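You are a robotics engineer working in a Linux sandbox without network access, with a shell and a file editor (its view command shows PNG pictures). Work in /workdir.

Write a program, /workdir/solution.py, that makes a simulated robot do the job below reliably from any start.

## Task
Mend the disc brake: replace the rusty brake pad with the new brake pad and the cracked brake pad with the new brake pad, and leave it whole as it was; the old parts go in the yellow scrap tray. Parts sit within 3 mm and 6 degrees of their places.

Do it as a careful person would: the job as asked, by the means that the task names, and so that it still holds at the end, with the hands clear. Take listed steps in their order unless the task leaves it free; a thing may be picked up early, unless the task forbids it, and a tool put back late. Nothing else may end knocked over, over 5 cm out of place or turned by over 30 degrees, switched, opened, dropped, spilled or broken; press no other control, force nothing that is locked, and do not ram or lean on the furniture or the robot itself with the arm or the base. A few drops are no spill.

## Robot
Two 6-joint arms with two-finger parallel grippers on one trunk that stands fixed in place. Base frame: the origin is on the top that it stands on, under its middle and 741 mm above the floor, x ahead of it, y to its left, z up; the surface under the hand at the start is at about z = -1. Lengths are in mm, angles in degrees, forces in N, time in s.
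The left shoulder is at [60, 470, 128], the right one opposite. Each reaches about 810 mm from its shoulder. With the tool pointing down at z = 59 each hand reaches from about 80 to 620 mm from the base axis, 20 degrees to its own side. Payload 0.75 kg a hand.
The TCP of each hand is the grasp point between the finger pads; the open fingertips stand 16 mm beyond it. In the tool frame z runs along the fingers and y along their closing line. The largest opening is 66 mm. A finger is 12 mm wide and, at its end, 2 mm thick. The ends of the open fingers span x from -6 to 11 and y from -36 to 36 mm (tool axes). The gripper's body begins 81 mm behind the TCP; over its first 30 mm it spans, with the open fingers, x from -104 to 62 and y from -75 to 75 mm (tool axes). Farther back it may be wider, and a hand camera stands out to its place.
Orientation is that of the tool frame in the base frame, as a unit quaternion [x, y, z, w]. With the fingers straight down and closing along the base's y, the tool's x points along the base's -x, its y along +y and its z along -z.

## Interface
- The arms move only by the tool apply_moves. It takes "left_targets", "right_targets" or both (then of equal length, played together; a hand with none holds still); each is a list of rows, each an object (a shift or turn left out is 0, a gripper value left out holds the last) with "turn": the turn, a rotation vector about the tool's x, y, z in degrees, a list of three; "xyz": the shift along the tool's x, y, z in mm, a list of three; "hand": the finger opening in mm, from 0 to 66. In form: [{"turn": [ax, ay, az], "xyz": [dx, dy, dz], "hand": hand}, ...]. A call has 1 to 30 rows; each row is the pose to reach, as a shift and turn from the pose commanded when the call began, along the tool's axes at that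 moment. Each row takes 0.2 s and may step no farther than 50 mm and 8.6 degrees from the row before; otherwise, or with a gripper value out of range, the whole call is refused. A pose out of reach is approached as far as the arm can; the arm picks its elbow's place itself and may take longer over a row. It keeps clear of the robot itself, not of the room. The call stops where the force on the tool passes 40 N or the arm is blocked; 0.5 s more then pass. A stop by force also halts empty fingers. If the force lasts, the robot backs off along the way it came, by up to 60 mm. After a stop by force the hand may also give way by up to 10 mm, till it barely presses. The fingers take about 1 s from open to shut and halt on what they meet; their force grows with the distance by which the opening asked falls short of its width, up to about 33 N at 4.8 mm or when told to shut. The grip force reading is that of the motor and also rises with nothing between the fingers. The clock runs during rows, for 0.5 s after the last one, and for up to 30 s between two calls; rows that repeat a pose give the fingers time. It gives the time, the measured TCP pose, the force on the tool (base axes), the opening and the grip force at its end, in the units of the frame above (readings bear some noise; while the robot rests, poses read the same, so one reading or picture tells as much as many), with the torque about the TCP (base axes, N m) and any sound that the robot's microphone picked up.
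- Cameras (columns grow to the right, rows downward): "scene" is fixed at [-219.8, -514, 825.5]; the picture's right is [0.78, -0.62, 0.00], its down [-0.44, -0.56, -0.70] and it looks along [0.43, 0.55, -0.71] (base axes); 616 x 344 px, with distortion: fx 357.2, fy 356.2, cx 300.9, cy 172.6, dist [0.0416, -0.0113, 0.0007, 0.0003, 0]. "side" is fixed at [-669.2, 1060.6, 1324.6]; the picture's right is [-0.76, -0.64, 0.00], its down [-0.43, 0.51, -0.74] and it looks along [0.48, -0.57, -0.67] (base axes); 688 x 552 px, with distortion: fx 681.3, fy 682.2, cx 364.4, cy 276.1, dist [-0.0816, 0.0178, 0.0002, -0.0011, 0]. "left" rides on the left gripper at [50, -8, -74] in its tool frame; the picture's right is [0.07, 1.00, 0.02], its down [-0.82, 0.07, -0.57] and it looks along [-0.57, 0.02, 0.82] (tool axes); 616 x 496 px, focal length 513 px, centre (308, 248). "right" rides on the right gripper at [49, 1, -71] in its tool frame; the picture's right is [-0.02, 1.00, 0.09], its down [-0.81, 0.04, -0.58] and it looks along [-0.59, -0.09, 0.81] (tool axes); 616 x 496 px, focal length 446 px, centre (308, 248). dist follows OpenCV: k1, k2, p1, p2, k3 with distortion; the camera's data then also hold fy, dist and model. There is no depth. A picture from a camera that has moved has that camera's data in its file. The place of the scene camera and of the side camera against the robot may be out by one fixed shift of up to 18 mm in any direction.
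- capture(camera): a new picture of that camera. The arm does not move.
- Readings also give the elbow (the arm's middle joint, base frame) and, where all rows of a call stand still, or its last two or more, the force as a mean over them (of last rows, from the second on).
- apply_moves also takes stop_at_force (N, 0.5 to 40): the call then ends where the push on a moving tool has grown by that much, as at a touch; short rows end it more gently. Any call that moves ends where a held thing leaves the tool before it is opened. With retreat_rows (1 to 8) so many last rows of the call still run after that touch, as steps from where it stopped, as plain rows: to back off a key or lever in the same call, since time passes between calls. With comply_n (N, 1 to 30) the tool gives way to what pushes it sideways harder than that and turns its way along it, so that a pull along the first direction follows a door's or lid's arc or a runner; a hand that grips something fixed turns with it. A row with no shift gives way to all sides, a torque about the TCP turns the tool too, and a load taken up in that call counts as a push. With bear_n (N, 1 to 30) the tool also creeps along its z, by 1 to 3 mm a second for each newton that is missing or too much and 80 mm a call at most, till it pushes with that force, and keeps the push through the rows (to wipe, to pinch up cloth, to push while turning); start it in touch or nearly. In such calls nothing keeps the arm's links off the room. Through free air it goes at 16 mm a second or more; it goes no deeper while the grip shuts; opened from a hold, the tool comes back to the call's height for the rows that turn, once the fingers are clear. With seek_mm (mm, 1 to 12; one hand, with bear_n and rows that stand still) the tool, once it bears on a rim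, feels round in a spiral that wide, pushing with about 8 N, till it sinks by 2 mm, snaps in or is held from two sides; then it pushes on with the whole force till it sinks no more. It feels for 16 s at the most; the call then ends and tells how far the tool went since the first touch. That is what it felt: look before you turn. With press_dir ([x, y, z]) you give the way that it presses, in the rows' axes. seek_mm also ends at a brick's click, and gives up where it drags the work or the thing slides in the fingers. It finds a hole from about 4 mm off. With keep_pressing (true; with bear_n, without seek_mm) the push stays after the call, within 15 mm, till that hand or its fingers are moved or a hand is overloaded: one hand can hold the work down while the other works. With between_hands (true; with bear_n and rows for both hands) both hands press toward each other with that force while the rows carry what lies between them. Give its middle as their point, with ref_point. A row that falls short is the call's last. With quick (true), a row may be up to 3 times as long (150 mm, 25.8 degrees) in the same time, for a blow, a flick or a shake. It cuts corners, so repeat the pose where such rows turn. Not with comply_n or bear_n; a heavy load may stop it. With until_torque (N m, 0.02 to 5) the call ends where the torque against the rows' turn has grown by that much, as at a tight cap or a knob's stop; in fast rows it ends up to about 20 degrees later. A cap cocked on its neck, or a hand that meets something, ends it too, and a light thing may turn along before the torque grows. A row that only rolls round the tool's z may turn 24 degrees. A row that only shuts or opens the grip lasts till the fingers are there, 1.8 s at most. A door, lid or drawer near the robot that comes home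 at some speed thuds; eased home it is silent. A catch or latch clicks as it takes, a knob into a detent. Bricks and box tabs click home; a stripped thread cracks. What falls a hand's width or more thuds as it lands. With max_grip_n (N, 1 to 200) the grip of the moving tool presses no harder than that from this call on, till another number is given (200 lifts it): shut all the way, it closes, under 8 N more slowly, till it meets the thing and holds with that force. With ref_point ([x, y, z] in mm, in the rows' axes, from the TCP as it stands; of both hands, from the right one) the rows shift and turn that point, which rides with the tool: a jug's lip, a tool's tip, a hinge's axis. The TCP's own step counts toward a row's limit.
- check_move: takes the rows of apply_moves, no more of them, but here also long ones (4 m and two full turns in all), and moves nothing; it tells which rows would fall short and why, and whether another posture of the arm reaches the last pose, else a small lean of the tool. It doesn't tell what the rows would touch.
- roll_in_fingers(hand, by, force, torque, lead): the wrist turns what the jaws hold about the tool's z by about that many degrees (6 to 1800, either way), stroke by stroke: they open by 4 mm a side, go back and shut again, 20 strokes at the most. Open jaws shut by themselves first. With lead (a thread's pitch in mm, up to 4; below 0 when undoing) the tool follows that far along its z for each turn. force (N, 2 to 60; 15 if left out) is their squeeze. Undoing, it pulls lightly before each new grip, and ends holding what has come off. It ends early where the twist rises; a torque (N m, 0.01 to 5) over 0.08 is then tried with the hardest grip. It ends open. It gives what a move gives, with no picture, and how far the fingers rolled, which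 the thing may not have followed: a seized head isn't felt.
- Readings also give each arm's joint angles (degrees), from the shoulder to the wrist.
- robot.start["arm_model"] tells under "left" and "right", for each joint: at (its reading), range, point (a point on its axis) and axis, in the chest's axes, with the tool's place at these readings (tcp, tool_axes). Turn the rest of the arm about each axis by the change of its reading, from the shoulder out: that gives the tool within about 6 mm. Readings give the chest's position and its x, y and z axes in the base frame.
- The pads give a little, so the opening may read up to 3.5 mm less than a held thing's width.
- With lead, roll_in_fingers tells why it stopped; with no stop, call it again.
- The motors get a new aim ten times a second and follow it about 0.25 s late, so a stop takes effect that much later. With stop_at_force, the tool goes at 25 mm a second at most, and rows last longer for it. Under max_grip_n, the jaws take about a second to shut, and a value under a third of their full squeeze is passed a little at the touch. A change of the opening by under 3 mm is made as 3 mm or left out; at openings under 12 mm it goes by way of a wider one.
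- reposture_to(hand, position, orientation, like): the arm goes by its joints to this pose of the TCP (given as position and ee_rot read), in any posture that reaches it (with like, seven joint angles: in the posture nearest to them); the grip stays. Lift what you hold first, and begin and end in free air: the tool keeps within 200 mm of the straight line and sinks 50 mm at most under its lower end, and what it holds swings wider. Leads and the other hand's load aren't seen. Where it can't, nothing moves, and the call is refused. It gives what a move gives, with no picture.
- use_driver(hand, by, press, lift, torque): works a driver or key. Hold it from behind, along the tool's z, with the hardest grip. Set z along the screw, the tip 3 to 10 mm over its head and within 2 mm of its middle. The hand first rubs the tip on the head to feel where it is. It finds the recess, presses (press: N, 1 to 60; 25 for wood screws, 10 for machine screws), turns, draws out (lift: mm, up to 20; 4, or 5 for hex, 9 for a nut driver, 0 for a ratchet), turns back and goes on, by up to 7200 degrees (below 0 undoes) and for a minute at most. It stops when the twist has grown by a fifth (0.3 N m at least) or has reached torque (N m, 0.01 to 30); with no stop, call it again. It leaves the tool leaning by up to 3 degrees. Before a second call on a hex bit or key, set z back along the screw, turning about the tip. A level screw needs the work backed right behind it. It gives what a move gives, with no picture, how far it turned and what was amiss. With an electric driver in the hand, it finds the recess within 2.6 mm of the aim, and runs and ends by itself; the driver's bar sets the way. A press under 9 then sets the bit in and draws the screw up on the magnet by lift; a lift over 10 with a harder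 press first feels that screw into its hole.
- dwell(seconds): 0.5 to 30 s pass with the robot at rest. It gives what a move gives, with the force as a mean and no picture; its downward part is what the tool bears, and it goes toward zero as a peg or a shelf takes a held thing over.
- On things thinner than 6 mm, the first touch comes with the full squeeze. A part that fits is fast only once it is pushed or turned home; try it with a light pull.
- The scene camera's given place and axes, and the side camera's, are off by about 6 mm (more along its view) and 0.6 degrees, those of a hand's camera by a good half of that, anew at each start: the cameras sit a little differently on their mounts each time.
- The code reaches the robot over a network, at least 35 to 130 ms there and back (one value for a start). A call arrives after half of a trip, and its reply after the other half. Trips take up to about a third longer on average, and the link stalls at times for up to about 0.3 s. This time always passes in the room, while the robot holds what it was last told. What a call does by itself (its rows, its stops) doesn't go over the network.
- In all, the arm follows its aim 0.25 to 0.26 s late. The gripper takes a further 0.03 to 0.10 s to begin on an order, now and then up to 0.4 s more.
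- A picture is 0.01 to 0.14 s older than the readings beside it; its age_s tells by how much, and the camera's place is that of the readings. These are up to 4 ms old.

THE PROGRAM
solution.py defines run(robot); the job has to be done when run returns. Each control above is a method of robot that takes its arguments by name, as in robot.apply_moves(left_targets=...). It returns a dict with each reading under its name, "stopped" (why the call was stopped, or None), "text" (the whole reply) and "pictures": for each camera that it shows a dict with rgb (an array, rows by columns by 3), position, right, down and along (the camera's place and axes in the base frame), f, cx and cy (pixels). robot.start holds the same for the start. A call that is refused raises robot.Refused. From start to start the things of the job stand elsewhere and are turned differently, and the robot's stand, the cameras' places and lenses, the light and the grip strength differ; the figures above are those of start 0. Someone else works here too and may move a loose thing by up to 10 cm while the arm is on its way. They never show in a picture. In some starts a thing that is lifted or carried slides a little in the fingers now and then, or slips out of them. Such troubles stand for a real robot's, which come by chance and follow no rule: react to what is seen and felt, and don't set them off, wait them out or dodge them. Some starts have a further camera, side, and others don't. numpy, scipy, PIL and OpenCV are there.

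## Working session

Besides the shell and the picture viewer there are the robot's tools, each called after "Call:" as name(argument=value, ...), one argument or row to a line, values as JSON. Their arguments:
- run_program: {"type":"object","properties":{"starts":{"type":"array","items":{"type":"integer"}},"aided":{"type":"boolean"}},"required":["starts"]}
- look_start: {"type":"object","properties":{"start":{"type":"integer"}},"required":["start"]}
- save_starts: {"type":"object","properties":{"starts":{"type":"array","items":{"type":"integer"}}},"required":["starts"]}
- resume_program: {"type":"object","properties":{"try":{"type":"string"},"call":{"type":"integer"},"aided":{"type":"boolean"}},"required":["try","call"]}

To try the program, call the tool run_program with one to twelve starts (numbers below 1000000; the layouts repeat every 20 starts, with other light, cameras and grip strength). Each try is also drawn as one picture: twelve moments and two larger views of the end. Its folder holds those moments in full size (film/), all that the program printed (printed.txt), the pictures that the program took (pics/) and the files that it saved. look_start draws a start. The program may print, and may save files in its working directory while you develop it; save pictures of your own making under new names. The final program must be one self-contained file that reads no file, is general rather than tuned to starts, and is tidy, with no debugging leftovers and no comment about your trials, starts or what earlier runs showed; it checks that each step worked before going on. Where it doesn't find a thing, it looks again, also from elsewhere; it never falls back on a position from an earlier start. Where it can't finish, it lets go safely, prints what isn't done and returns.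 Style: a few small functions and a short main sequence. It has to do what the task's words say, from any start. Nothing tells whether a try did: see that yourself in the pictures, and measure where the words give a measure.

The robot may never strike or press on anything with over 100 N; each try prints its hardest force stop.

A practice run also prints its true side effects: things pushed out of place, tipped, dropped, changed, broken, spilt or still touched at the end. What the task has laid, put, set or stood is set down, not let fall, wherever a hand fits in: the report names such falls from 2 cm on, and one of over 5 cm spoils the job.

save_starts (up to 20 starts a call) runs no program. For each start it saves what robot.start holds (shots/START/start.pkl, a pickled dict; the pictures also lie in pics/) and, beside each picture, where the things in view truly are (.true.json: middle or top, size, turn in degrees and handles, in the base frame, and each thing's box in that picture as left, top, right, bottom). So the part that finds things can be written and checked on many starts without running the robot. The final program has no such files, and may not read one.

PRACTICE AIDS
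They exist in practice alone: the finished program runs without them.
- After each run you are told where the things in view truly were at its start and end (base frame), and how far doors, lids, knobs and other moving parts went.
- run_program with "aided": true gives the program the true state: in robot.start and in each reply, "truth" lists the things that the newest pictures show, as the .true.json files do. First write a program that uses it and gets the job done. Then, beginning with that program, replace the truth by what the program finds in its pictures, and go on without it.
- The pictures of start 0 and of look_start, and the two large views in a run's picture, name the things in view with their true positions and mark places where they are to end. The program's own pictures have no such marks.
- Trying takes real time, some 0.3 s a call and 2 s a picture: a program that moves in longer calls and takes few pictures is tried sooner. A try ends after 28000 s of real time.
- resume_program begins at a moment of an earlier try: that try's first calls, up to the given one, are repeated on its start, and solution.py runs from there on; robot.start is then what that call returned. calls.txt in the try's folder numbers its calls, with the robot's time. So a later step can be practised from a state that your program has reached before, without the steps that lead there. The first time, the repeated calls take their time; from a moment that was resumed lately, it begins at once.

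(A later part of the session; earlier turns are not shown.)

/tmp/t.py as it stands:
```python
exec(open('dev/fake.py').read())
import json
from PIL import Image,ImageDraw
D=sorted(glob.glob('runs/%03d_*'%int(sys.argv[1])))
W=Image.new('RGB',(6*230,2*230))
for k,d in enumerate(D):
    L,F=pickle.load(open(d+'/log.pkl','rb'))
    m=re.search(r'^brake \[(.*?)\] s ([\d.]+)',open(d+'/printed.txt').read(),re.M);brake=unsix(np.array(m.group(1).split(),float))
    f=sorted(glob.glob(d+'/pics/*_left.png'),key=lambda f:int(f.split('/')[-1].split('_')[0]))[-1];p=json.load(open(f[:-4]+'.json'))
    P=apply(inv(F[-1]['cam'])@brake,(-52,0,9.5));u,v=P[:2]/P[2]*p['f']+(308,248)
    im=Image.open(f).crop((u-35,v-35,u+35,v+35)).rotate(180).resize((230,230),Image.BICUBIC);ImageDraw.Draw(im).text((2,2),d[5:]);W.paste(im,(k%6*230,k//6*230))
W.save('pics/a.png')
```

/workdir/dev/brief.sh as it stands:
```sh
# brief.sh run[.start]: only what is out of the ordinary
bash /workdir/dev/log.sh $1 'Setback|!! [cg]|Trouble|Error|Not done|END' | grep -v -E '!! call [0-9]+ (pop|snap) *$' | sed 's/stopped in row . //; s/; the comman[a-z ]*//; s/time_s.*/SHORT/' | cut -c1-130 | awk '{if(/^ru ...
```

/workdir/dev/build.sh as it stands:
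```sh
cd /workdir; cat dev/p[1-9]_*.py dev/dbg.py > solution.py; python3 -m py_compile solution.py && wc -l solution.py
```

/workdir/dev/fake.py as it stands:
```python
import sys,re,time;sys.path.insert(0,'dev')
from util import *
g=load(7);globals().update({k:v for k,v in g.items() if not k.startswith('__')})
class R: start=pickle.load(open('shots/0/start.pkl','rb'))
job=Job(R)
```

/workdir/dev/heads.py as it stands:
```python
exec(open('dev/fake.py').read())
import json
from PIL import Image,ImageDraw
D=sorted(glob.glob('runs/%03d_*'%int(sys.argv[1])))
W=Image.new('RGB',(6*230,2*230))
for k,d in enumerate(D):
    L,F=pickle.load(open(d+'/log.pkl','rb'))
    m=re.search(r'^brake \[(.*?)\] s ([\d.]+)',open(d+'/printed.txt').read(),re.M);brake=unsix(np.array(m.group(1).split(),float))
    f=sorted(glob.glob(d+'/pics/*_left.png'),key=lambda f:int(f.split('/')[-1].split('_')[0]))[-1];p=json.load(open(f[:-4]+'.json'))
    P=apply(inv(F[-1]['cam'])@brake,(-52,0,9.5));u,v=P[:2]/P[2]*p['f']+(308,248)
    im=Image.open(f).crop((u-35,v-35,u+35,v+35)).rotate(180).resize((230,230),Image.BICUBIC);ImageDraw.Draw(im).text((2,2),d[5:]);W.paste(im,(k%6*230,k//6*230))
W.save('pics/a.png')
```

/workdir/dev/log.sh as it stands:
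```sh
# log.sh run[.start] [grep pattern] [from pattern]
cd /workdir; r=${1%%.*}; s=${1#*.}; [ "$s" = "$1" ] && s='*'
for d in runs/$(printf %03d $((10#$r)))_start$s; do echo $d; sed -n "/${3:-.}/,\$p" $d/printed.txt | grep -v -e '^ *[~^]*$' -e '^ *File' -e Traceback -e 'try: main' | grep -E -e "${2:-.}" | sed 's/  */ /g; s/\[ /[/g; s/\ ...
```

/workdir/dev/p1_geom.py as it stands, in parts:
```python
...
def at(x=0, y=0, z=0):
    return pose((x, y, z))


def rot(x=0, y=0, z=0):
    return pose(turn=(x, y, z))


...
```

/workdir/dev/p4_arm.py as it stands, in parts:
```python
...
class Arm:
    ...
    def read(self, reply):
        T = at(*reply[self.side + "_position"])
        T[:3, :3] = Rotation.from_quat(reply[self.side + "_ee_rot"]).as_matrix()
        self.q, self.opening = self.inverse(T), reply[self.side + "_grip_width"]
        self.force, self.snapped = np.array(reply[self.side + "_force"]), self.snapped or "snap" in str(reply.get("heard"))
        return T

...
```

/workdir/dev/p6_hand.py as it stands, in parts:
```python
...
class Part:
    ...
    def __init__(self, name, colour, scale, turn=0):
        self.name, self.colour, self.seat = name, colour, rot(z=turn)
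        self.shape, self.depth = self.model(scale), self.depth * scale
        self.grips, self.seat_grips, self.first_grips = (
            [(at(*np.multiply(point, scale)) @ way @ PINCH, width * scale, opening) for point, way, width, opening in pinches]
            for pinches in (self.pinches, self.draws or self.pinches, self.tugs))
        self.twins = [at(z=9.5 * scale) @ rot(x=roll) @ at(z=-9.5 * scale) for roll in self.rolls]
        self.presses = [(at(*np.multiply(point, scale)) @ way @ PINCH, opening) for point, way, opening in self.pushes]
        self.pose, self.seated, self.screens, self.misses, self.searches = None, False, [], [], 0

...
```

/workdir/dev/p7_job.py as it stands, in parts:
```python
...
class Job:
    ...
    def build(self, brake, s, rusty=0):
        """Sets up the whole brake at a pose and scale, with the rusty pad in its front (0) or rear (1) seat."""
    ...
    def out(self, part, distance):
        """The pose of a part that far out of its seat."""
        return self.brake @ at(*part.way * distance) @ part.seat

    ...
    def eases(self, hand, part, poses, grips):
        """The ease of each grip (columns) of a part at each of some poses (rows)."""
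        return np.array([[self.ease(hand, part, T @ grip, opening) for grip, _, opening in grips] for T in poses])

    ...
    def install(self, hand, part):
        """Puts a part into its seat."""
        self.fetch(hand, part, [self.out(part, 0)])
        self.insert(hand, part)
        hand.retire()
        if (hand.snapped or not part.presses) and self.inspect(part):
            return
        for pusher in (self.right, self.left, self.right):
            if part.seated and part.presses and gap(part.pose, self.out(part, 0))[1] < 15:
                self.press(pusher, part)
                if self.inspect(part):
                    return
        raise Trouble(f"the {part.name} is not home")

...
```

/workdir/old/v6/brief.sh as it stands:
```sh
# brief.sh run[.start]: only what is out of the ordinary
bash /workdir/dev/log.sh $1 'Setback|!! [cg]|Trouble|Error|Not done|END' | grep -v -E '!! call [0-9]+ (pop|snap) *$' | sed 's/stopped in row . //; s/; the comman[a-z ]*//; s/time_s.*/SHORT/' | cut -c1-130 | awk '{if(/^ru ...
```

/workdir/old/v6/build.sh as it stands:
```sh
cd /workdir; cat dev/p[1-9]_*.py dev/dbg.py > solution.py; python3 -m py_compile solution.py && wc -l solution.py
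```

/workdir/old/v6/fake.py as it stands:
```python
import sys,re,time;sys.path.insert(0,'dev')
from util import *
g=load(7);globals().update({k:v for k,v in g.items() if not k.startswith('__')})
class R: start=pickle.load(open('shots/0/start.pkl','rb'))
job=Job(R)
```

Call:
run_program(
  starts=[1000,1003,1006,1007,1008,1009,1010,1013,1017,1018,63,1015],
  aided=true,
)

```text
start 1000: the program ran to its end; ended at 894 s after 602 calls; force stops 0; side effects: none; picture: runs/039_start1000/film.png
truly, at the start (base frame, mm): new brake pad middle [168.0, -274.0, 54.0], turned -79.0 degrees; new brake pad middle [224.0, -263.0, 54.0], turned -79.0 degrees; pad pin middle [157.0, -11.0, 144.0], turned -79.0 degrees; pad cover middle [167.0, -9.0, 151.0], turned -79.0 degrees; rusty brake pad middle [155.0, -11.0, 142.0], turned -79.0 degrees; cracked brake pad middle [180.0, -7.0, 142.0], turned 101.0 degrees; yellow scrap tray top [112.0, 254.0, 3.0], turned -76.0 degrees; leaflet middle [378.0, 395.0, 126.0], turned -80.0 degrees; brake cleaner can middle [506.0, 663.0, 108.0], turned -51.0 degrees; hydraulic fluid bottle middle [611.0, -87.0, 103.0], turned -53.0 degrees; scrap tray middle [112.0, 254.0, 16.0], turned -76.0 degrees
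truly, at the end (base frame, mm): new brake pad middle [154.0, -11.0, 142.0], turned -79.0 degrees; new brake pad middle [180.0, -6.0, 142.0], turned 100.0 degrees; pad pin middle [157.0, -11.0, 144.0], turned -79.0 degrees; pad cover middle [167.0, -9.0, 151.0], turned -80.0 degrees; rusty brake pad middle [142.0, 284.0, 10.0], turned -165.0 degrees; cracked brake pad middle [79.0, 252.0, 10.0], turned 22.0 degrees; yellow scrap tray top [112.0, 255.0, 3.0], turned -76.0 degrees; leaflet middle [378.0, 395.0, 126.0], turned -80.0 degrees; scrap tray middle [112.0, 255.0, 16.0], turned -76.0 degrees

start 1003: the program ran to its end; ended at 916 s after 624 calls; force stops 0; side effects: none; picture: runs/039_start1003/film.png
truly, at the start (base frame, mm): new brake pad middle [281.0, -236.0, 46.0], turned -86.0 degrees; new brake pad middle [339.0, -232.0, 46.0], turned -86.0 degrees; pad pin middle [302.0, 26.0, 138.0], turned -86.0 degrees; pad cover middle [313.0, 27.0, 145.0], turned -86.0 degrees; rusty brake pad middle [300.0, 26.0, 135.0], turned -86.0 degrees; cracked brake pad middle [325.0, 28.0, 135.0], turned 94.0 degrees; yellow scrap tray top [292.0, 294.0, -5.0], turned -94.0 degrees; scrap tray middle [292.0, 294.0, 9.0], turned -94.0 degrees
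truly, at the end (base frame, mm): new brake pad middle [325.0, 28.0, 135.0], turned 93.0 degrees; new brake pad middle [299.0, 27.0, 135.0], turned -87.0 degrees; pad pin middle [302.0, 26.0, 137.0], turned -86.0 degrees; pad cover middle [313.0, 27.0, 145.0], turned -86.0 degrees; rusty brake pad middle [329.0, 296.0, 2.0], turned -5.0 degrees; cracked brake pad middle [262.0, 303.0, 2.0], turned 173.0 degrees; yellow scrap tray top [292.0, 294.0, -5.0], turned -94.0 degrees; scrap tray middle [292.0, 294.0, 9.0], turned -94.0 degrees; leaflet middle [545.0, 385.0, 115.0], turned -78.0 degrees

start 1006: the program ran to its end; ended at 915 s after 658 calls; force stops 0; side effects: none; picture: runs/039_start1006/film.png
truly, at the start (base frame, mm): new brake pad middle [275.0, -248.0, 50.0], turned -76.0 degrees; new brake pad middle [330.0, -235.0, 50.0], turned -76.0 degrees; pad pin middle [248.0, 13.0, 139.0], turned -76.0 degrees; pad cover middle [259.0, 15.0, 145.0], turned -76.0 degrees; rusty brake pad middle [247.0, 12.0, 136.0], turned -76.0 degrees; cracked brake pad middle [270.0, 18.0, 136.0], turned 104.0 degrees; yellow scrap tray top [181.0, 294.0, 0.0], turned -72.0 degrees; scrap tray middle [181.0, 294.0, 14.0], turned -72.0 degrees; leaflet middle [532.0, 343.0, 134.0], turned -72.0 degrees
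truly, at the end (base frame, mm): new brake pad middle [270.0, 19.0, 136.0], turned 104.0 degrees; new brake pad middle [247.0, 13.0, 136.0], turned -76.0 degrees; pad pin middle [249.0, 13.0, 139.0], turned -76.0 degrees; pad cover middle [259.0, 15.0, 145.0], turned -76.0 degrees; rusty brake pad middle [210.0, 314.0, 7.0], turned 18.0 degrees; cracked brake pad middle [148.0, 291.0, 7.0], turned -161.0 degrees; yellow scrap tray top [181.0, 295.0, 0.0], turned -72.0 degrees; scrap tray middle [181.0, 295.0, 14.0], turned -72.0 degrees; leaflet middle [532.0, 343.0, 134.0], turned -72.0 degrees

start 1007: the program ran to its end; ended at 946 s after 662 calls; force stops 0; side effects: none; picture: runs/039_start1007/film.png
truly, at the start (base frame, mm): new brake pad middle [160.0, -284.0, 54.0], turned -92.0 degrees; new brake pad middle [218.0, -286.0, 54.0], turned -92.0 degrees; pad pin middle [209.0, -26.0, 145.0], turned -92.0 degrees; pad cover middle [220.0, -26.0, 152.0], turned -92.0 degrees; rusty brake pad middle [207.0, -26.0, 142.0], turned -92.0 degrees; cracked brake pad middle [232.0, -27.0, 142.0], turned 88.0 degrees; yellow scrap tray top [205.0, 268.0, 3.0], turned -84.0 degrees; scrap tray middle [205.0, 268.0, 16.0], turned -84.0 degrees; leaflet middle [589.0, 263.0, 127.0], turned -87.0 degrees; brake cleaner can middle [674.0, 579.0, 99.0], turned -115.0 degrees
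truly, at the end (base frame, mm): new brake pad middle [231.0, -27.0, 142.0], turned 87.0 degrees; new brake pad middle [207.0, -26.0, 142.0], turned -93.0 degrees; pad pin middle [209.0, -26.0, 145.0], turned -92.0 degrees; pad cover middle [220.0, -26.0, 152.0], turned -93.0 degrees; rusty brake pad middle [243.0, 276.0, 10.0], turned -171.0 degrees; cracked brake pad middle [171.0, 275.0, 10.0], turned 9.0 degrees; yellow scrap tray top [205.0, 268.0, 3.0], turned -84.0 degrees; scrap tray middle [205.0, 268.0, 16.0], turned -84.0 degrees; leaflet middle [589.0, 263.0, 127.0], turned -87.0 degrees

start 1008: the program ran to its end; ended at 869 s after 630 calls; force stops 0; side effects: none; picture: runs/039_start1008/film.png
truly, at the start (base frame, mm): new brake pad middle [304.0, -230.0, 52.0], turned -83.0 degrees; new brake pad middle [364.0, -223.0, 52.0], turned -83.0 degrees; pad pin middle [311.0, 33.0, 147.0], turned -83.0 degrees; pad cover middle [322.0, 34.0, 154.0], turned -83.0 degrees; rusty brake pad middle [309.0, 33.0, 144.0], turned -83.0 degrees; cracked brake pad middle [335.0, 36.0, 144.0], turned 97.0 degrees; yellow scrap tray top [261.0, 312.0, -1.0], turned -79.0 degrees; scrap tray middle [261.0, 312.0, 13.0], turned -79.0 degrees; leaflet middle [507.0, 387.0, 126.0], turned -91.0 degrees
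truly, at the end (base frame, mm): new brake pad middle [309.0, 33.0, 144.0], turned -83.0 degrees; new brake pad middle [335.0, 35.0, 144.0], turned 97.0 degrees; pad pin middle [311.0, 33.0, 147.0], turned -83.0 degrees; pad cover middle [322.0, 34.0, 154.0], turned -83.0 degrees; rusty brake pad middle [294.0, 328.0, 6.0], turned 10.0 degrees; cracked brake pad middle [228.0, 315.0, 6.0], turned 13.0 degrees; yellow scrap tray top [261.0, 312.0, -1.0], turned -79.0 degrees; scrap tray middle [261.0, 312.0, 13.0], turned -79.0 degrees; leaflet middle [507.0, 387.0, 126.0], turned -91.0 degrees

start 1009: the program ran to its end; ended at 1212 s after 800 calls; force stops 0; side effects: none; picture: runs/039_start1009/film.png
truly, at the start (base frame, mm): new brake pad middle [206.0, -242.0, 49.0], turned -97.0 degrees; new brake pad middle [264.0, -249.0, 49.0], turned -97.0 degrees; pad pin middle [274.0, 12.0, 142.0], turned -97.0 degrees; pad cover middle [285.0, 10.0, 149.0], turned -97.0 degrees; rusty brake pad middle [273.0, 12.0, 139.0], turned -97.0 degrees; cracked brake pad middle [298.0, 9.0, 139.0], turned 83.0 degrees; yellow scrap tray top [309.0, 304.0, -3.0], turned -97.0 degrees; scrap tray middle [309.0, 304.0, 11.0], turned -97.0 degrees
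truly, at the end (base frame, mm): new brake pad middle [273.0, 12.0, 139.0], turned -97.0 degrees; new brake pad middle [299.0, 9.0, 139.0], turned 83.0 degrees; pad pin middle [274.0, 12.0, 142.0], turned -96.0 degrees; pad cover middle [285.0, 10.0, 149.0], turned 83.0 degrees; rusty brake pad middle [348.0, 304.0, 4.0], turned -7.0 degrees; cracked brake pad middle [282.0, 311.0, 4.0], turned 169.0 degrees; yellow scrap tray top [309.0, 304.0, -3.0], turned -97.0 degrees; scrap tray middle [309.0, 304.0, 11.0], turned -97.0 degrees

start 1010: the program ran to its end; ended at 1001 s after 709 calls; force stops 0; side effects: none; picture: runs/039_start1010/film.png
truly, at the start (base frame, mm): new brake pad middle [191.0, -258.0, 55.0], turned -82.0 degrees; new brake pad middle [249.0, -250.0, 55.0], turned -82.0 degrees; pad pin middle [192.0, 4.0, 147.0], turned -82.0 degrees; pad cover middle [203.0, 6.0, 154.0], turned -82.0 degrees; rusty brake pad middle [191.0, 4.0, 145.0], turned -82.0 degrees; cracked brake pad middle [216.0, 8.0, 145.0], turned 98.0 degrees; yellow scrap tray top [172.0, 268.0, 3.0], turned -91.0 degrees; leaflet middle [493.0, 394.0, 123.0], turned -77.0 degrees; brake cleaner can middle [501.0, 705.0, 102.0], turned -58.0 degrees; scrap tray middle [172.0, 268.0, 16.0], turned -91.0 degrees; hydraulic fluid bottle middle [623.0, -17.0, 102.0], turned -105.0 degrees
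truly, at the end (base frame, mm): new brake pad middle [191.0, 4.0, 145.0], turned -82.0 degrees; new brake pad middle [216.0, 8.0, 145.0], turned 99.0 degrees; pad pin middle [193.0, 4.0, 147.0], turned -82.0 degrees; pad cover middle [203.0, 6.0, 154.0], turned -82.0 degrees; rusty brake pad middle [206.0, 284.0, 10.0], turned -180.0 degrees; cracked brake pad middle [141.0, 280.0, 10.0], turned 1.0 degrees; yellow scrap tray top [172.0, 270.0, 3.0], turned -91.0 degrees; scrap tray middle [172.0, 270.0, 16.0], turned -91.0 degrees; leaflet middle [493.0, 394.0, 123.0], turned -77.0 degrees

start 1013: the program ran to its end; ended at 903 s after 656 calls; force stops 0; side effects: none; picture: runs/039_start1013/film.png
truly, at the start (base frame, mm): new brake pad middle [315.0, -220.0, 46.0], turned -79.0 degrees; new brake pad middle [372.0, -209.0, 46.0], turned -79.0 degrees; pad pin middle [301.0, 42.0, 138.0], turned -79.0 degrees; pad cover middle [312.0, 44.0, 145.0], turned -79.0 degrees; rusty brake pad middle [299.0, 42.0, 135.0], turned -79.0 degrees; cracked brake pad middle [324.0, 47.0, 135.0], turned 101.0 degrees; yellow scrap tray top [259.0, 305.0, -6.0], turned -86.0 degrees; scrap tray middle [259.0, 305.0, 7.0], turned -86.0 degrees; leaflet middle [580.0, 307.0, 117.0], turned -62.0 degrees
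truly, at the end (base frame, mm): new brake pad middle [324.0, 46.0, 135.0], turned 101.0 degrees; new brake pad middle [300.0, 42.0, 135.0], turned -79.0 degrees; pad pin middle [302.0, 42.0, 138.0], turned -79.0 degrees; pad cover middle [312.0, 44.0, 145.0], turned -79.0 degrees; rusty brake pad middle [292.0, 313.0, 1.0], turned 3.0 degrees; cracked brake pad middle [225.0, 303.0, 1.0], turned -178.0 degrees; yellow scrap tray top [259.0, 305.0, -6.0], turned -86.0 degrees; scrap tray middle [259.0, 305.0, 7.0], turned -86.0 degrees; leaflet middle [580.0, 307.0, 117.0], turned -62.0 degrees

start 1017: the program ran to its end; ended at 860 s after 617 calls; force stops 0; side effects: none; picture: runs/039_start1017/film.png
truly, at the start (base frame, mm): new brake pad middle [302.0, -268.0, 51.0], turned -87.0 degrees; new brake pad middle [360.0, -264.0, 51.0], turned -87.0 degrees; pad pin middle [324.0, -6.0, 143.0], turned -87.0 degrees; pad cover middle [335.0, -5.0, 150.0], turned -87.0 degrees; rusty brake pad middle [322.0, -6.0, 141.0], turned -87.0 degrees; cracked brake pad middle [348.0, -5.0, 141.0], turned 93.0 degrees; yellow scrap tray top [326.0, 263.0, -1.0], turned -77.0 degrees; scrap tray middle [326.0, 263.0, 13.0], turned -77.0 degrees
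truly, at the end (base frame, mm): new brake pad middle [348.0, -4.0, 141.0], turned 93.0 degrees; new brake pad middle [323.0, -6.0, 141.0], turned -87.0 degrees; pad pin middle [325.0, -6.0, 143.0], turned -87.0 degrees; pad cover middle [335.0, -5.0, 150.0], turned -87.0 degrees; rusty brake pad middle [358.0, 272.0, 6.0], turned 11.0 degrees; cracked brake pad middle [291.0, 259.0, 6.0], turned -170.0 degrees; yellow scrap tray top [326.0, 263.0, -1.0], turned -77.0 degrees; scrap tray middle [326.0, 263.0, 13.0], turned -77.0 degrees

start 1018: the program ran to its end; ended at 893 s after 592 calls; force stops 0; side effects: none; picture: runs/039_start1018/film.png
truly, at the start (base frame, mm): new brake pad middle [195.0, -373.0, 49.0], turned -94.0 degrees; new brake pad middle [231.0, -392.0, 49.0], turned -96.0 degrees; pad pin middle [251.0, -117.0, 143.0], turned -94.0 degrees; pad cover middle [263.0, -117.0, 150.0], turned -94.0 degrees; rusty brake pad middle [250.0, -117.0, 140.0], turned -94.0 degrees; cracked brake pad middle [276.0, -118.0, 140.0], turned 86.0 degrees; yellow scrap tray top [283.0, 164.0, -4.0], turned -104.0 degrees; hydraulic fluid bottle middle [628.0, -256.0, 95.0], turned -124.0 degrees; brake cleaner can middle [679.0, 452.0, 100.0], turned -85.0 degrees; scrap tray middle [283.0, 164.0, 10.0], turned -104.0 degrees
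truly, at the end (base frame, mm): new brake pad middle [275.0, -119.0, 140.0], turned 85.0 degrees; new brake pad middle [249.0, -117.0, 140.0], turned -94.0 degrees; pad pin middle [251.0, -117.0, 142.0], turned -95.0 degrees; pad cover middle [263.0, -117.0, 150.0], turned -94.0 degrees; rusty brake pad middle [320.0, 168.0, 3.0], turned -15.0 degrees; cracked brake pad middle [249.0, 180.0, 3.0], turned 161.0 degrees; yellow scrap tray top [283.0, 164.0, -4.0], turned -104.0 degrees; scrap tray middle [283.0, 164.0, 10.0], turned -104.0 degrees; leaflet middle [568.0, 176.0, 131.0], turned -77.0 degrees

start 63: the program ran to its end; ended at 857 s after 622 calls; force stops 0; side effects: none; picture: runs/039_start63/film.png
truly, at the start (base frame, mm): new brake pad middle [281.0, -236.0, 46.0], turned -86.0 degrees; new brake pad middle [339.0, -232.0, 46.0], turned -86.0 degrees; pad pin middle [302.0, 26.0, 138.0], turned -86.0 degrees; pad cover middle [313.0, 27.0, 145.0], turned -86.0 degrees; rusty brake pad middle [300.0, 26.0, 135.0], turned -86.0 degrees; cracked brake pad middle [325.0, 28.0, 135.0], turned 94.0 degrees; yellow scrap tray top [292.0, 294.0, -5.0], turned -94.0 degrees; scrap tray middle [292.0, 294.0, 9.0], turned -94.0 degrees
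truly, at the end (base frame, mm): new brake pad middle [325.0, 28.0, 135.0], turned 93.0 degrees; new brake pad middle [300.0, 27.0, 135.0], turned -87.0 degrees; pad pin middle [301.0, 26.0, 138.0], turned -86.0 degrees; pad cover middle [313.0, 27.0, 145.0], turned -86.0 degrees; rusty brake pad middle [330.0, 292.0, 2.0], turned -7.0 degrees; cracked brake pad middle [265.0, 298.0, 2.0], turned 172.0 degrees; yellow scrap tray top [292.0, 294.0, -5.0], turned -94.0 degrees; scrap tray middle [292.0, 294.0, 9.0], turned -94.0 degrees; leaflet middle [545.0, 385.0, 115.0], turned -78.0 degrees

start 1015: the program ran to its end; ended at 877 s after 644 calls; force stops 0; side effects: none; picture: runs/039_start1015/film.png
truly, at the start (base frame, mm): new brake pad middle [274.0, -280.0, 47.0], turned -76.0 degrees; new brake pad middle [352.0, -272.0, 47.0], turned -80.0 degrees; pad pin middle [288.0, -19.0, 137.0], turned -80.0 degrees; pad cover middle [299.0, -17.0, 144.0], turned -80.0 degrees; rusty brake pad middle [287.0, -19.0, 134.0], turned -80.0 degrees; cracked brake pad middle [311.0, -15.0, 134.0], turned 100.0 degrees; yellow scrap tray top [255.0, 251.0, -3.0], turned -68.0 degrees; leaflet middle [519.0, 205.0, 123.0], turned -87.0 degrees; scrap tray middle [255.0, 251.0, 11.0], turned -68.0 degrees
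truly, at the end (base frame, mm): new brake pad middle [287.0, -18.0, 134.0], turned -80.0 degrees; new brake pad middle [311.0, -15.0, 134.0], turned 99.0 degrees; pad pin middle [289.0, -19.0, 137.0], turned -80.0 degrees; pad cover middle [299.0, -17.0, 144.0], turned -80.0 degrees; rusty brake pad middle [282.0, 274.0, 3.0], turned 22.0 degrees; cracked brake pad middle [221.0, 244.0, 3.0], turned -159.0 degrees; yellow scrap tray top [255.0, 251.0, -3.0], turned -68.0 degrees; scrap tray middle [255.0, 251.0, 11.0], turned -68.0 degrees; leaflet middle [519.0, 205.0, 123.0], turned -87.0 degrees
```

```bash
cd /workdir && bash dev/brief.sh 39 | sed 's/ !! call [0-9]* (right hand): the arm was blocked (hand on something outside)|/B/g'; grep -h '^rusts' runs/039_*/printed.txt | tr '\n' ';'; echo; grep -h 'grasp pad pin' runs/039_*/printed.txt | sed 's/grasp pad pin//; s/off.*opening//' | tr '\n' ';'; sed -i "s/^D=sorted.*/D=sorted(glob.glob('runs\/%03d_*'%int(sys.argv[1])))/; s/3\*230/2*230/" /tmp/t.py; cp /tmp/t.py dev/heads.py; python3 dev/heads.py 39
```

```text
039_start1000: END calls 602 time 894.0 cpu 102| 
039_start1003: B END calls 624 time 915.5 cpu 76| 
039_start1006: END calls 658 time 915.2 cpu 73| 
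039_start1007:  !! call 108 (right hand): the arm was blocked| B B B B B B B B B Setback: the pad cover has moved.| END calls 662 time 946.0 cpu 117| 
039_start1008:  !! go left [-0 0.4 2.5] 0.21780553312490603| END calls 630 time 869.2 cpu 77| 
039_start1009:  !! call 66 (right hand): the held thing left the tool| Setback: the pad cover left the fingers.|  !! call 96 (right hand): the held thing left the tool| Setback: the pad cover left the fingers.| END calls 800 time 1212.1 cpu 133| 
039_start1010: Setback: the pad cover has moved.| END calls 709 time 1000.7 cpu 79| 
039_start1013: END calls 656 time 903.4 cpu 75| 
039_start1015: END calls 644 time 877.0 cpu 80| 
039_start1017: END calls 617 time 860.1 cpu 85| 
039_start1018:  !! go left [1.4 -0.4 0.1] 0.27066691613254984| END calls 592 time 892.7 cpu 79| 
039_start63: END calls 622 time 856.8 cpu 73| 
rusts [9.4 0. ] 10;rusts [9.4 0. ] 10;rusts [9.2 0. ] 10;rusts [9.2 0. ] 10;rusts [9.5 0. ] 10;rusts [9.2 0. ] 10;rusts [9.4 0. ] 10;rusts [9.4 0. ] 10;rusts [9.3 0. ] 10;rusts [9.5 0. ] 10;rusts [9.4 0. ] 10;rusts [9.4 0. ] 10;
 0 0 5  16.0 16.8; 0 0 5  7.1 7.1; 0 6 5  14.6 16.0; 0 1 5  14.8 16.1; 0 0 5  7.3 7.2; 0 6 5  14.8 16.1; 0 0 5  15.7 16.6; 0 0 5  7.0 7.0; 0 6 5  14.2 15.8; 0 0 5  16.1 16.8; 0 0 5  7.1 7.1; 0 6 5  14.9 16.0; 0 1 5  15.5 16.7; 0 0 5  7.5 7.4; 0 6 5  15.4 16.7; 0 1 5  15.1 16.4; 0 0 5  7.3 7.3; 0 9 5  14.9 16.4; 0 0 5  16.3 17.1; 0 0 5  7.4 7.2; 0 6 5  15.0 16.3; 0 1 5  15.0 16.2; 0 0 5  7.2 7.2; 0 6 5  15.0 16.2; 0 0 5  15.9 16.5; 0 0 5  7.0 7.0; 0 6 5  14.4 15.7; 0 0 5  16.4 17.2; 0 0 5  7.3 7.3; 0 6 5  15.1 16.4; 0 0 5  16.7 17.4; 0 0 5  7.6 7.4; 0 6 5  14.8 16.5; 0 1 5  14.9 16.1; 0 0 5  7.3 7.2; 0 6 5  14.9 16.1;
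```

View /workdir/pics/a.png

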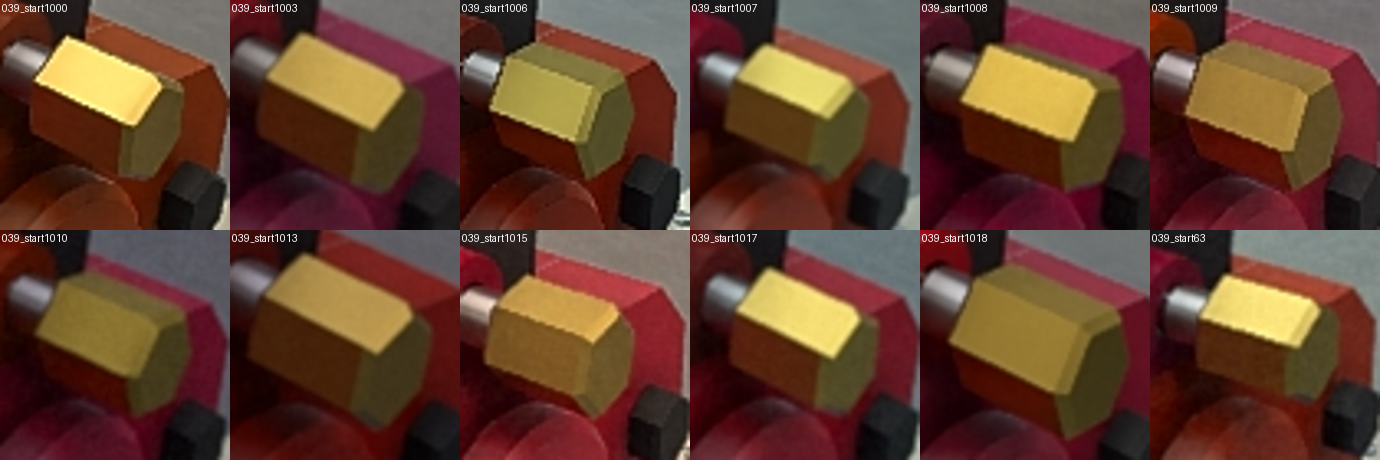

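```bash
cd /workdir && sed -i 's/self.fetch(hand, part, \[self.out(part, 0)\])/self.fetch(hand, part, [self.out(part, part.tight - 4)])/' dev/p7_job.py && bash dev/build.sh && cat > /tmp/t2.py <<'E'
exec(open('dev/fake.py').read())
np.set_printoptions(linewidth=200)
for x,y,yaw,s in ((167,-9,11,1),(231,-100,-15,.96),(335,-5,3,1),(312,44,11,1.04),(265,-110,-9,1),(201,-5,3,.97)):
    job.build(at(x,y,130)@rot(z=yaw),s);job.cover.seated=False;job.cover.pose=at(430,-400,0)
    for d in (0,46): print(d,job.eases(job.right,job.pin,[job.out(job.pin,d)],job.pin.grips).round().astype(int)[0],job.eases(job.left,job.pin,[job.out(job.pin,d)],job.pin.grips).round().astype(int)[0])
E
python3 /tmp/t2.py; bash dev/log.sh 39.1007 'shove|snap|pop' | cut -c1-900 | grep -E -B1 'snap|pop' | rev | cut -c1-330 | rev
```

```text
1358 solution.py
0 [-28 -25 -28 -37 -25 -19   5   5   5   2  -4   5 -28 -19 -22 -22 -22 -25] [-21 -21 -17 -16 -16 -17 -21 -21 -18 -15 -15 -19 -21 -21 -14 -19 -19 -15]
46 [  5   5   5   2   5   5   5   5   5   5   5   5 -46 -43 -46 -46 -52 -46] [-21 -21 -19 -13 -14 -19 -20 -20 -20 -12 -12 -21 -21 -21 -17 -16 -17 -17]
0 [-28 -25 -28 -34 -25 -19   5   5   5  -1  -4   5 -28 -16 -22 -22 -22 -25] [-19 -19 -19 -25 -24 -18 -19 -19 -18 -24 -24 -16 -19 -19 -19 -25 -25 -19]
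46 [  5   5   5   5   5   5   5   5   5   5   5   5  -4   2 -13  -7 -19 -10] [-19 -19 -16 -24 -24 -15 -19 -19 -15 -24 -24 -14 -19 -19 -19 -25 -25 -19]
0 [-28 -25 -28 -37 -25 -19   5   5   5   2  -4   5 -28 -19 -22 -29 -30 -25] [-19 -19 -44 -24 -24 -34 -19 -19  -9 -24 -24  -8 -19 -19 -14 -25 -25 -13]
46 [  5   5   5   2   5   5   5   5   5   5   5   5 -46 -43 -46 -46 -52 -46] [-19 -19  -9 -23 -23  -8 -19 -19  -8 -23 -23  -8 -19 -19 -62 -25 -24 -61]
0 [-28 -25 -28 -44 -33 -25   5   5   5   5  -1   5 -28 -19 -22 -13 -14 -19] [-20 -20 -38 -23 -23 -33 -21 -21  -6 -22 -23  -5 -18 -19 -32 -25 -25 -29]
46 [  5   5   5   2   5   5   5   5   5   2   2   5 -46 -43 -55 -57 -59 -37] [-21 -21  -8 -22 -22  -6 -21 -21 -10 -21 -21  -9 -20 -20 -65 -24 -24 -45]
0 [-28 -25 -28 -37 -25 -19   5   5   5   2  -4   5 -28 -19 -22 -22 -22 -25] [-19 -19 -19 -23 -23 -19 -19 -19 -19 -23 -23 -19 -19 -19 -19 -24 -24 -19]
46 [  5   5   5   2   5   5   5   5   5   5   5   5 -46 -43 -46 -46 -52 -46] [-19 -19 -19 -23 -22 -19 -19 -19 -19 -22 -22 -19 -19 -19 -19 -23 -23 -19]
0 [-28 -25 -28 -34 -25 -19   5   5   5  -1  -4   5 -28 -16 -22 -22 -22 -25] [-20 -21 -45 -21 -21 -36 -21 -21 -13 -20 -20 -13 -19 -20 -35 -23 -23 -39]
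46 [  5   5   5   5   5   5   5   5   5   5   5 -28 -46 -40 -49 -43 -55 -46] [-21 -21 -14 -19 -19 -15 -21 -21 -16 -18 -18 -16 -20 -20 -65 -21 -21 -62]bash: rev: command not found
bash: rev: command not found
```

```bash
cd /workdir && sed -i 's/self.shape, self.depth = self.model(scale), self.depth \* scale/self.shape, self.depth, self.tight = self.model(scale), self.depth * scale, self.tight * scale/' dev/p6_hand.py && bash dev/build.sh && sed -i 's/for d in (0,46)/for d in (job.pin.tight-4,)/; s/,job.eases(job.left.*/)/' /tmp/t2.py && python3 /tmp/t2.py; grep -B7 -A1 -E 'snap|pop' runs/039_start1007/printed.txt | awk '/shove/{printf "%s:%s/%s ",$2,$3,$4} /snap|pop/{printf "[%s] ",$4} /^--/{print ""}'
```

```text
1358 solution.py
46 [  5   5   5   2   5   5   5   5   5   5   5   5 -46 -43 -46 -46 -52 -46]
44.0 [  5   5   5   5   5   5   5   5   5   5   5   5 -46 -43 -46 -43 -46 -43]
46 [  5   5   5   2   5   5   5   5   5   5   5   5 -46 -43 -46 -46 -52 -46]
48.0 [  5   5   5   2   2   5   5   5   5   2   2   5 -46 -43 -49 -60 -58 -46]
46 [  5   5   5   2   5   5   5   5   5   5   5   5 -46 -43 -46 -46 -52 -46]
44.5 [  5   5   5   5   5   5   5   5   5   5   5 -22 -46 -43 -46 -43 -46 -46]
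38:0.0/6.4 39:0.7/15.0 40:0.6/22.3 45:0.0/4.7 46:1.8/10.2 [pop] 49:0.0/5.7 
137:10.0/-0.2 138:11.7/-0.1 139:13.3/0.3 140:14.8/0.5 141:16.5/1.8 142:17.6/8.3 143:17.1/12.4 [pop] 144:17.5/73.6 
552:24.6/30.3 553:24.3/30.6 554:25.9/38.0 [stopped] 
637:1.0/35.7 638:0.4/40.2 639:0.8/45.5 640:0.6/48.9 641:1.5/52.7 642:2.3/52.8 643:5.2/52.8 [snap] 644:8.0/53.7 
```

Call:
run_program(
  starts=[1020,1022,1024,1025,1026,1027,1028,1031,1037,63],
  aided=true,
)

```text
start 1020: the program ran to its end; ended at 1382 s after 942 calls; force stops 0; side effects: none; picture: runs/040_start1020/film.png
truly, at the start (base frame, mm): new brake pad middle [168.0, -274.0, 54.0], turned -79.0 degrees; new brake pad middle [224.0, -263.0, 54.0], turned -79.0 degrees; pad pin middle [157.0, -11.0, 144.0], turned -79.0 degrees; pad cover middle [167.0, -9.0, 151.0], turned -79.0 degrees; rusty brake pad middle [155.0, -11.0, 142.0], turned -79.0 degrees; cracked brake pad middle [180.0, -7.0, 142.0], turned 101.0 degrees; yellow scrap tray top [112.0, 254.0, 3.0], turned -76.0 degrees; leaflet middle [378.0, 395.0, 126.0], turned -80.0 degrees; brake cleaner can middle [506.0, 663.0, 108.0], turned -51.0 degrees; hydraulic fluid bottle middle [611.0, -87.0, 103.0], turned -53.0 degrees; scrap tray middle [112.0, 254.0, 16.0], turned -76.0 degrees
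truly, at the end (base frame, mm): new brake pad middle [155.0, -11.0, 142.0], turned -80.0 degrees; new brake pad middle [180.0, -7.0, 142.0], turned 100.0 degrees; pad pin middle [157.0, -11.0, 144.0], turned -80.0 degrees; pad cover middle [167.0, -9.0, 151.0], turned -80.0 degrees; rusty brake pad middle [158.0, 267.0, 10.0], turned 167.0 degrees; cracked brake pad middle [104.0, 274.0, 10.0], turned 10.0 degrees; yellow scrap tray top [136.0, 268.0, 3.0], turned -83.0 degrees; leaflet middle [378.0, 395.0, 126.0], turned -80.0 degrees; scrap tray middle [136.0, 268.0, 16.0], turned -83.0 degrees

start 1022: the program ran to its end; ended at 844 s after 611 calls; force stops 0; side effects: none; picture: runs/040_start1022/film.png
truly, at the start (base frame, mm): new brake pad middle [118.0, -339.0, 47.0], turned -105.0 degrees; new brake pad middle [172.0, -353.0, 47.0], turned -105.0 degrees; pad pin middle [221.0, -97.0, 135.0], turned -105.0 degrees; pad cover middle [231.0, -100.0, 142.0], turned -105.0 degrees; rusty brake pad middle [220.0, -97.0, 133.0], turned -105.0 degrees; cracked brake pad middle [243.0, -103.0, 133.0], turned 75.0 degrees; yellow scrap tray top [270.0, 185.0, -2.0], turned -110.0 degrees; scrap tray middle [270.0, 185.0, 10.0], turned -110.0 degrees
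truly, at the end (base frame, mm): new brake pad middle [243.0, -102.0, 133.0], turned 75.0 degrees; new brake pad middle [219.0, -97.0, 133.0], turned -105.0 degrees; pad pin middle [221.0, -98.0, 135.0], turned -104.0 degrees; pad cover middle [231.0, -100.0, 142.0], turned -106.0 degrees; rusty brake pad middle [303.0, 179.0, 4.0], turned -22.0 degrees; cracked brake pad middle [241.0, 204.0, 4.0], turned 157.0 degrees; yellow scrap tray top [270.0, 185.0, -2.0], turned -110.0 degrees; scrap tray middle [270.0, 185.0, 10.0], turned -110.0 degrees

start 1024: the program ran to its end; ended at 967 s after 703 calls; force stops 0; side effects: none; picture: runs/040_start1024/film.png
truly, at the start (base frame, mm): new brake pad middle [167.0, -241.0, 46.0], turned -103.0 degrees; new brake pad middle [249.0, -254.0, 46.0], turned -111.0 degrees; pad pin middle [263.0, 4.0, 138.0], turned -103.0 degrees; pad cover middle [274.0, 1.0, 145.0], turned -103.0 degrees; rusty brake pad middle [261.0, 4.0, 135.0], turned -103.0 degrees; cracked brake pad middle [286.0, -2.0, 135.0], turned 77.0 degrees; yellow scrap tray top [339.0, 255.0, -5.0], turned -114.0 degrees; scrap tray middle [339.0, 255.0, 8.0], turned -114.0 degrees; leaflet middle [572.0, 208.0, 121.0], turned -99.0 degrees; hydraulic fluid bottle middle [639.0, -171.0, 100.0], turned -108.0 degrees
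truly, at the end (base frame, mm): new brake pad middle [286.0, -2.0, 135.0], turned 76.0 degrees; new brake pad middle [262.0, 5.0, 135.0], turned -103.0 degrees; pad pin middle [264.0, 4.0, 138.0], turned -103.0 degrees; pad cover middle [274.0, 1.0, 145.0], turned -103.0 degrees; rusty brake pad middle [369.0, 229.0, 2.0], turned -23.0 degrees; cracked brake pad middle [311.0, 273.0, 2.0], turned 155.0 degrees; yellow scrap tray top [339.0, 255.0, -5.0], turned -114.0 degrees; scrap tray middle [339.0, 255.0, 8.0], turned -114.0 degrees; leaflet middle [572.0, 208.0, 121.0], turned -99.0 degrees

start 1025: the program ran to its end; ended at 924 s after 650 calls; force stops 0; side effects: none; picture: runs/040_start1025/film.png
truly, at the start (base frame, mm): new brake pad middle [176.0, -358.0, 52.0], turned -99.0 degrees; new brake pad middle [233.0, -368.0, 52.0], turned -99.0 degrees; pad pin middle [255.0, -108.0, 144.0], turned -99.0 degrees; pad cover middle [265.0, -109.0, 151.0], turned -99.0 degrees; rusty brake pad middle [253.0, -107.0, 141.0], turned -99.0 degrees; cracked brake pad middle [278.0, -111.0, 141.0], turned 81.0 degrees; yellow scrap tray top [294.0, 150.0, 1.0], turned -103.0 degrees; hydraulic fluid bottle middle [660.0, -329.0, 101.0], turned -129.0 degrees; scrap tray middle [294.0, 150.0, 14.0], turned -103.0 degrees
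truly, at the end (base frame, mm): new brake pad middle [278.0, -111.0, 141.0], turned 80.0 degrees; new brake pad middle [253.0, -107.0, 141.0], turned -100.0 degrees; pad pin middle [255.0, -108.0, 144.0], turned -100.0 degrees; pad cover middle [265.0, -109.0, 151.0], turned -99.0 degrees; rusty brake pad middle [329.0, 148.0, 8.0], turned -15.0 degrees; cracked brake pad middle [262.0, 162.0, 8.0], turned 163.0 degrees; yellow scrap tray top [294.0, 150.0, 1.0], turned -103.0 degrees; scrap tray middle [294.0, 150.0, 14.0], turned -103.0 degrees

start 1026: the program ran to its end; ended at 873 s after 634 calls; force stops 0; side effects: none; picture: runs/040_start1026/film.png
truly, at the start (base frame, mm): new brake pad middle [275.0, -248.0, 50.0], turned -76.0 degrees; new brake pad middle [330.0, -235.0, 50.0], turned -76.0 degrees; pad pin middle [248.0, 13.0, 139.0], turned -76.0 degrees; pad cover middle [259.0, 15.0, 145.0], turned -76.0 degrees; rusty brake pad middle [247.0, 12.0, 136.0], turned -76.0 degrees; cracked brake pad middle [270.0, 18.0, 136.0], turned 104.0 degrees; yellow scrap tray top [181.0, 294.0, 0.0], turned -72.0 degrees; scrap tray middle [181.0, 294.0, 14.0], turned -72.0 degrees; leaflet middle [532.0, 343.0, 134.0], turned -72.0 degrees
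truly, at the end (base frame, mm): new brake pad middle [271.0, 19.0, 136.0], turned 104.0 degrees; new brake pad middle [247.0, 13.0, 136.0], turned -76.0 degrees; pad pin middle [249.0, 13.0, 139.0], turned -76.0 degrees; pad cover middle [259.0, 15.0, 145.0], turned -76.0 degrees; rusty brake pad middle [211.0, 311.0, 7.0], turned 18.0 degrees; cracked brake pad middle [143.0, 301.0, 7.0], turned -161.0 degrees; yellow scrap tray top [181.0, 295.0, 0.0], turned -72.0 degrees; scrap tray middle [181.0, 295.0, 14.0], turned -72.0 degrees; leaflet middle [532.0, 343.0, 134.0], turned -72.0 degrees

start 1027: the program ran to its end; ended at 922 s after 644 calls; force stops 0; side effects: none; picture: runs/040_start1027/film.png
truly, at the start (base frame, mm): new brake pad middle [160.0, -284.0, 54.0], turned -92.0 degrees; new brake pad middle [218.0, -286.0, 54.0], turned -92.0 degrees; pad pin middle [209.0, -26.0, 145.0], turned -92.0 degrees; pad cover middle [220.0, -26.0, 152.0], turned -92.0 degrees; rusty brake pad middle [207.0, -26.0, 142.0], turned -92.0 degrees; cracked brake pad middle [232.0, -27.0, 142.0], turned 88.0 degrees; yellow scrap tray top [205.0, 268.0, 3.0], turned -84.0 degrees; scrap tray middle [205.0, 268.0, 16.0], turned -84.0 degrees; leaflet middle [589.0, 263.0, 127.0], turned -87.0 degrees; brake cleaner can middle [674.0, 579.0, 99.0], turned -115.0 degrees
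truly, at the end (base frame, mm): new brake pad middle [232.0, -27.0, 142.0], turned 87.0 degrees; new brake pad middle [207.0, -26.0, 142.0], turned -93.0 degrees; pad pin middle [208.0, -26.0, 145.0], turned -92.0 degrees; pad cover middle [220.0, -26.0, 152.0], turned -93.0 degrees; rusty brake pad middle [238.0, 281.0, 10.0], turned -168.0 degrees; cracked brake pad middle [172.0, 278.0, 10.0], turned 8.0 degrees; yellow scrap tray top [205.0, 268.0, 3.0], turned -84.0 degrees; scrap tray middle [205.0, 268.0, 16.0], turned -84.0 degrees; leaflet middle [589.0, 263.0, 127.0], turned -87.0 degrees

start 1028: the program ran to its end; ended at 1439 s after 1075 calls; force stops 2, the hardest at 45 N; side effects: none; picture: runs/040_start1028/film.png
truly, at the start (base frame, mm): new brake pad middle [304.0, -230.0, 52.0], turned -83.0 degrees; new brake pad middle [364.0, -223.0, 52.0], turned -83.0 degrees; pad pin middle [311.0, 33.0, 147.0], turned -83.0 degrees; pad cover middle [322.0, 34.0, 154.0], turned -83.0 degrees; rusty brake pad middle [309.0, 33.0, 144.0], turned -83.0 degrees; cracked brake pad middle [335.0, 36.0, 144.0], turned 97.0 degrees; yellow scrap tray top [261.0, 312.0, -1.0], turned -79.0 degrees; scrap tray middle [261.0, 312.0, 13.0], turned -79.0 degrees; leaflet middle [507.0, 387.0, 126.0], turned -91.0 degrees
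truly, at the end (base frame, mm): new brake pad middle [309.0, 32.0, 144.0], turned -83.0 degrees; new brake pad middle [336.0, 36.0, 144.0], turned 97.0 degrees; pad pin middle [310.0, 33.0, 147.0], turned -83.0 degrees; pad cover middle [322.0, 34.0, 154.0], turned -83.0 degrees; rusty brake pad middle [295.0, 327.0, 6.0], turned 10.0 degrees; cracked brake pad middle [229.0, 312.0, 6.0], turned 13.0 degrees; yellow scrap tray top [261.0, 312.0, -1.0], turned -79.0 degrees; scrap tray middle [261.0, 312.0, 13.0], turned -79.0 degrees; leaflet middle [507.0, 387.0, 126.0], turned -91.0 degrees

start 1031: the program ran to its end; ended at 891 s after 650 calls; force stops 0; side effects: none; picture: runs/040_start1031/film.png
truly, at the start (base frame, mm): new brake pad middle [246.0, -322.0, 54.0], turned -93.0 degrees; new brake pad middle [304.0, -326.0, 54.0], turned -93.0 degrees; pad pin middle [298.0, -65.0, 145.0], turned -93.0 degrees; pad cover middle [309.0, -65.0, 152.0], turned -93.0 degrees; rusty brake pad middle [297.0, -65.0, 142.0], turned -93.0 degrees; cracked brake pad middle [322.0, -66.0, 142.0], turned 87.0 degrees; yellow scrap tray top [308.0, 229.0, 3.0], turned -93.0 degrees; scrap tray middle [308.0, 229.0, 16.0], turned -93.0 degrees
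truly, at the end (base frame, mm): new brake pad middle [297.0, -64.0, 142.0], turned -93.0 degrees; new brake pad middle [322.0, -66.0, 142.0], turned 87.0 degrees; pad pin middle [299.0, -65.0, 145.0], turned -93.0 degrees; pad cover middle [309.0, -65.0, 152.0], turned -94.0 degrees; rusty brake pad middle [343.0, 234.0, 10.0], turned -4.0 degrees; cracked brake pad middle [273.0, 233.0, 10.0], turned 173.0 degrees; yellow scrap tray top [308.0, 229.0, 3.0], turned -93.0 degrees; scrap tray middle [308.0, 229.0, 16.0], turned -93.0 degrees

start 1037: the program ran to its end; ended at 899 s after 636 calls; force stops 0; side effects: none; picture: runs/040_start1037/film.png
truly, at the start (base frame, mm): new brake pad middle [302.0, -268.0, 51.0], turned -87.0 degrees; new brake pad middle [360.0, -264.0, 51.0], turned -87.0 degrees; pad pin middle [324.0, -6.0, 143.0], turned -87.0 degrees; pad cover middle [335.0, -5.0, 150.0], turned -87.0 degrees; rusty brake pad middle [322.0, -6.0, 141.0], turned -87.0 degrees; cracked brake pad middle [348.0, -5.0, 141.0], turned 93.0 degrees; yellow scrap tray top [326.0, 263.0, -1.0], turned -77.0 degrees; scrap tray middle [326.0, 263.0, 13.0], turned -77.0 degrees
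truly, at the end (base frame, mm): new brake pad middle [348.0, -5.0, 141.0], turned 93.0 degrees; new brake pad middle [322.0, -6.0, 141.0], turned -87.0 degrees; pad pin middle [325.0, -6.0, 143.0], turned -87.0 degrees; pad cover middle [335.0, -5.0, 150.0], turned -87.0 degrees; rusty brake pad middle [357.0, 274.0, 6.0], turned 13.0 degrees; cracked brake pad middle [294.0, 255.0, 6.0], turned -168.0 degrees; yellow scrap tray top [326.0, 263.0, -1.0], turned -77.0 degrees; scrap tray middle [326.0, 263.0, 13.0], turned -77.0 degrees

start 63: the program ran to its end; ended at 872 s after 630 calls; force stops 0; side effects: none; picture: runs/040_start63/film.png
truly, at the start (base frame, mm): new brake pad middle [281.0, -236.0, 46.0], turned -86.0 degrees; new brake pad middle [339.0, -232.0, 46.0], turned -86.0 degrees; pad pin middle [302.0, 26.0, 138.0], turned -86.0 degrees; pad cover middle [313.0, 27.0, 145.0], turned -86.0 degrees; rusty brake pad middle [300.0, 26.0, 135.0], turned -86.0 degrees; cracked brake pad middle [325.0, 28.0, 135.0], turned 94.0 degrees; yellow scrap tray top [292.0, 294.0, -5.0], turned -94.0 degrees; scrap tray middle [292.0, 294.0, 9.0], turned -94.0 degrees
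truly, at the end (base frame, mm): new brake pad middle [325.0, 28.0, 135.0], turned 93.0 degrees; new brake pad middle [300.0, 26.0, 135.0], turned -87.0 degrees; pad pin middle [302.0, 26.0, 138.0], turned -86.0 degrees; pad cover middle [313.0, 27.0, 145.0], turned -86.0 degrees; rusty brake pad middle [329.0, 297.0, 2.0], turned -6.0 degrees; cracked brake pad middle [262.0, 297.0, 2.0], turned 174.0 degrees; yellow scrap tray top [292.0, 294.0, -5.0], turned -94.0 degrees; scrap tray middle [292.0, 294.0, 9.0], turned -94.0 degrees; leaflet middle [545.0, 385.0, 115.0], turned -78.0 degrees
```

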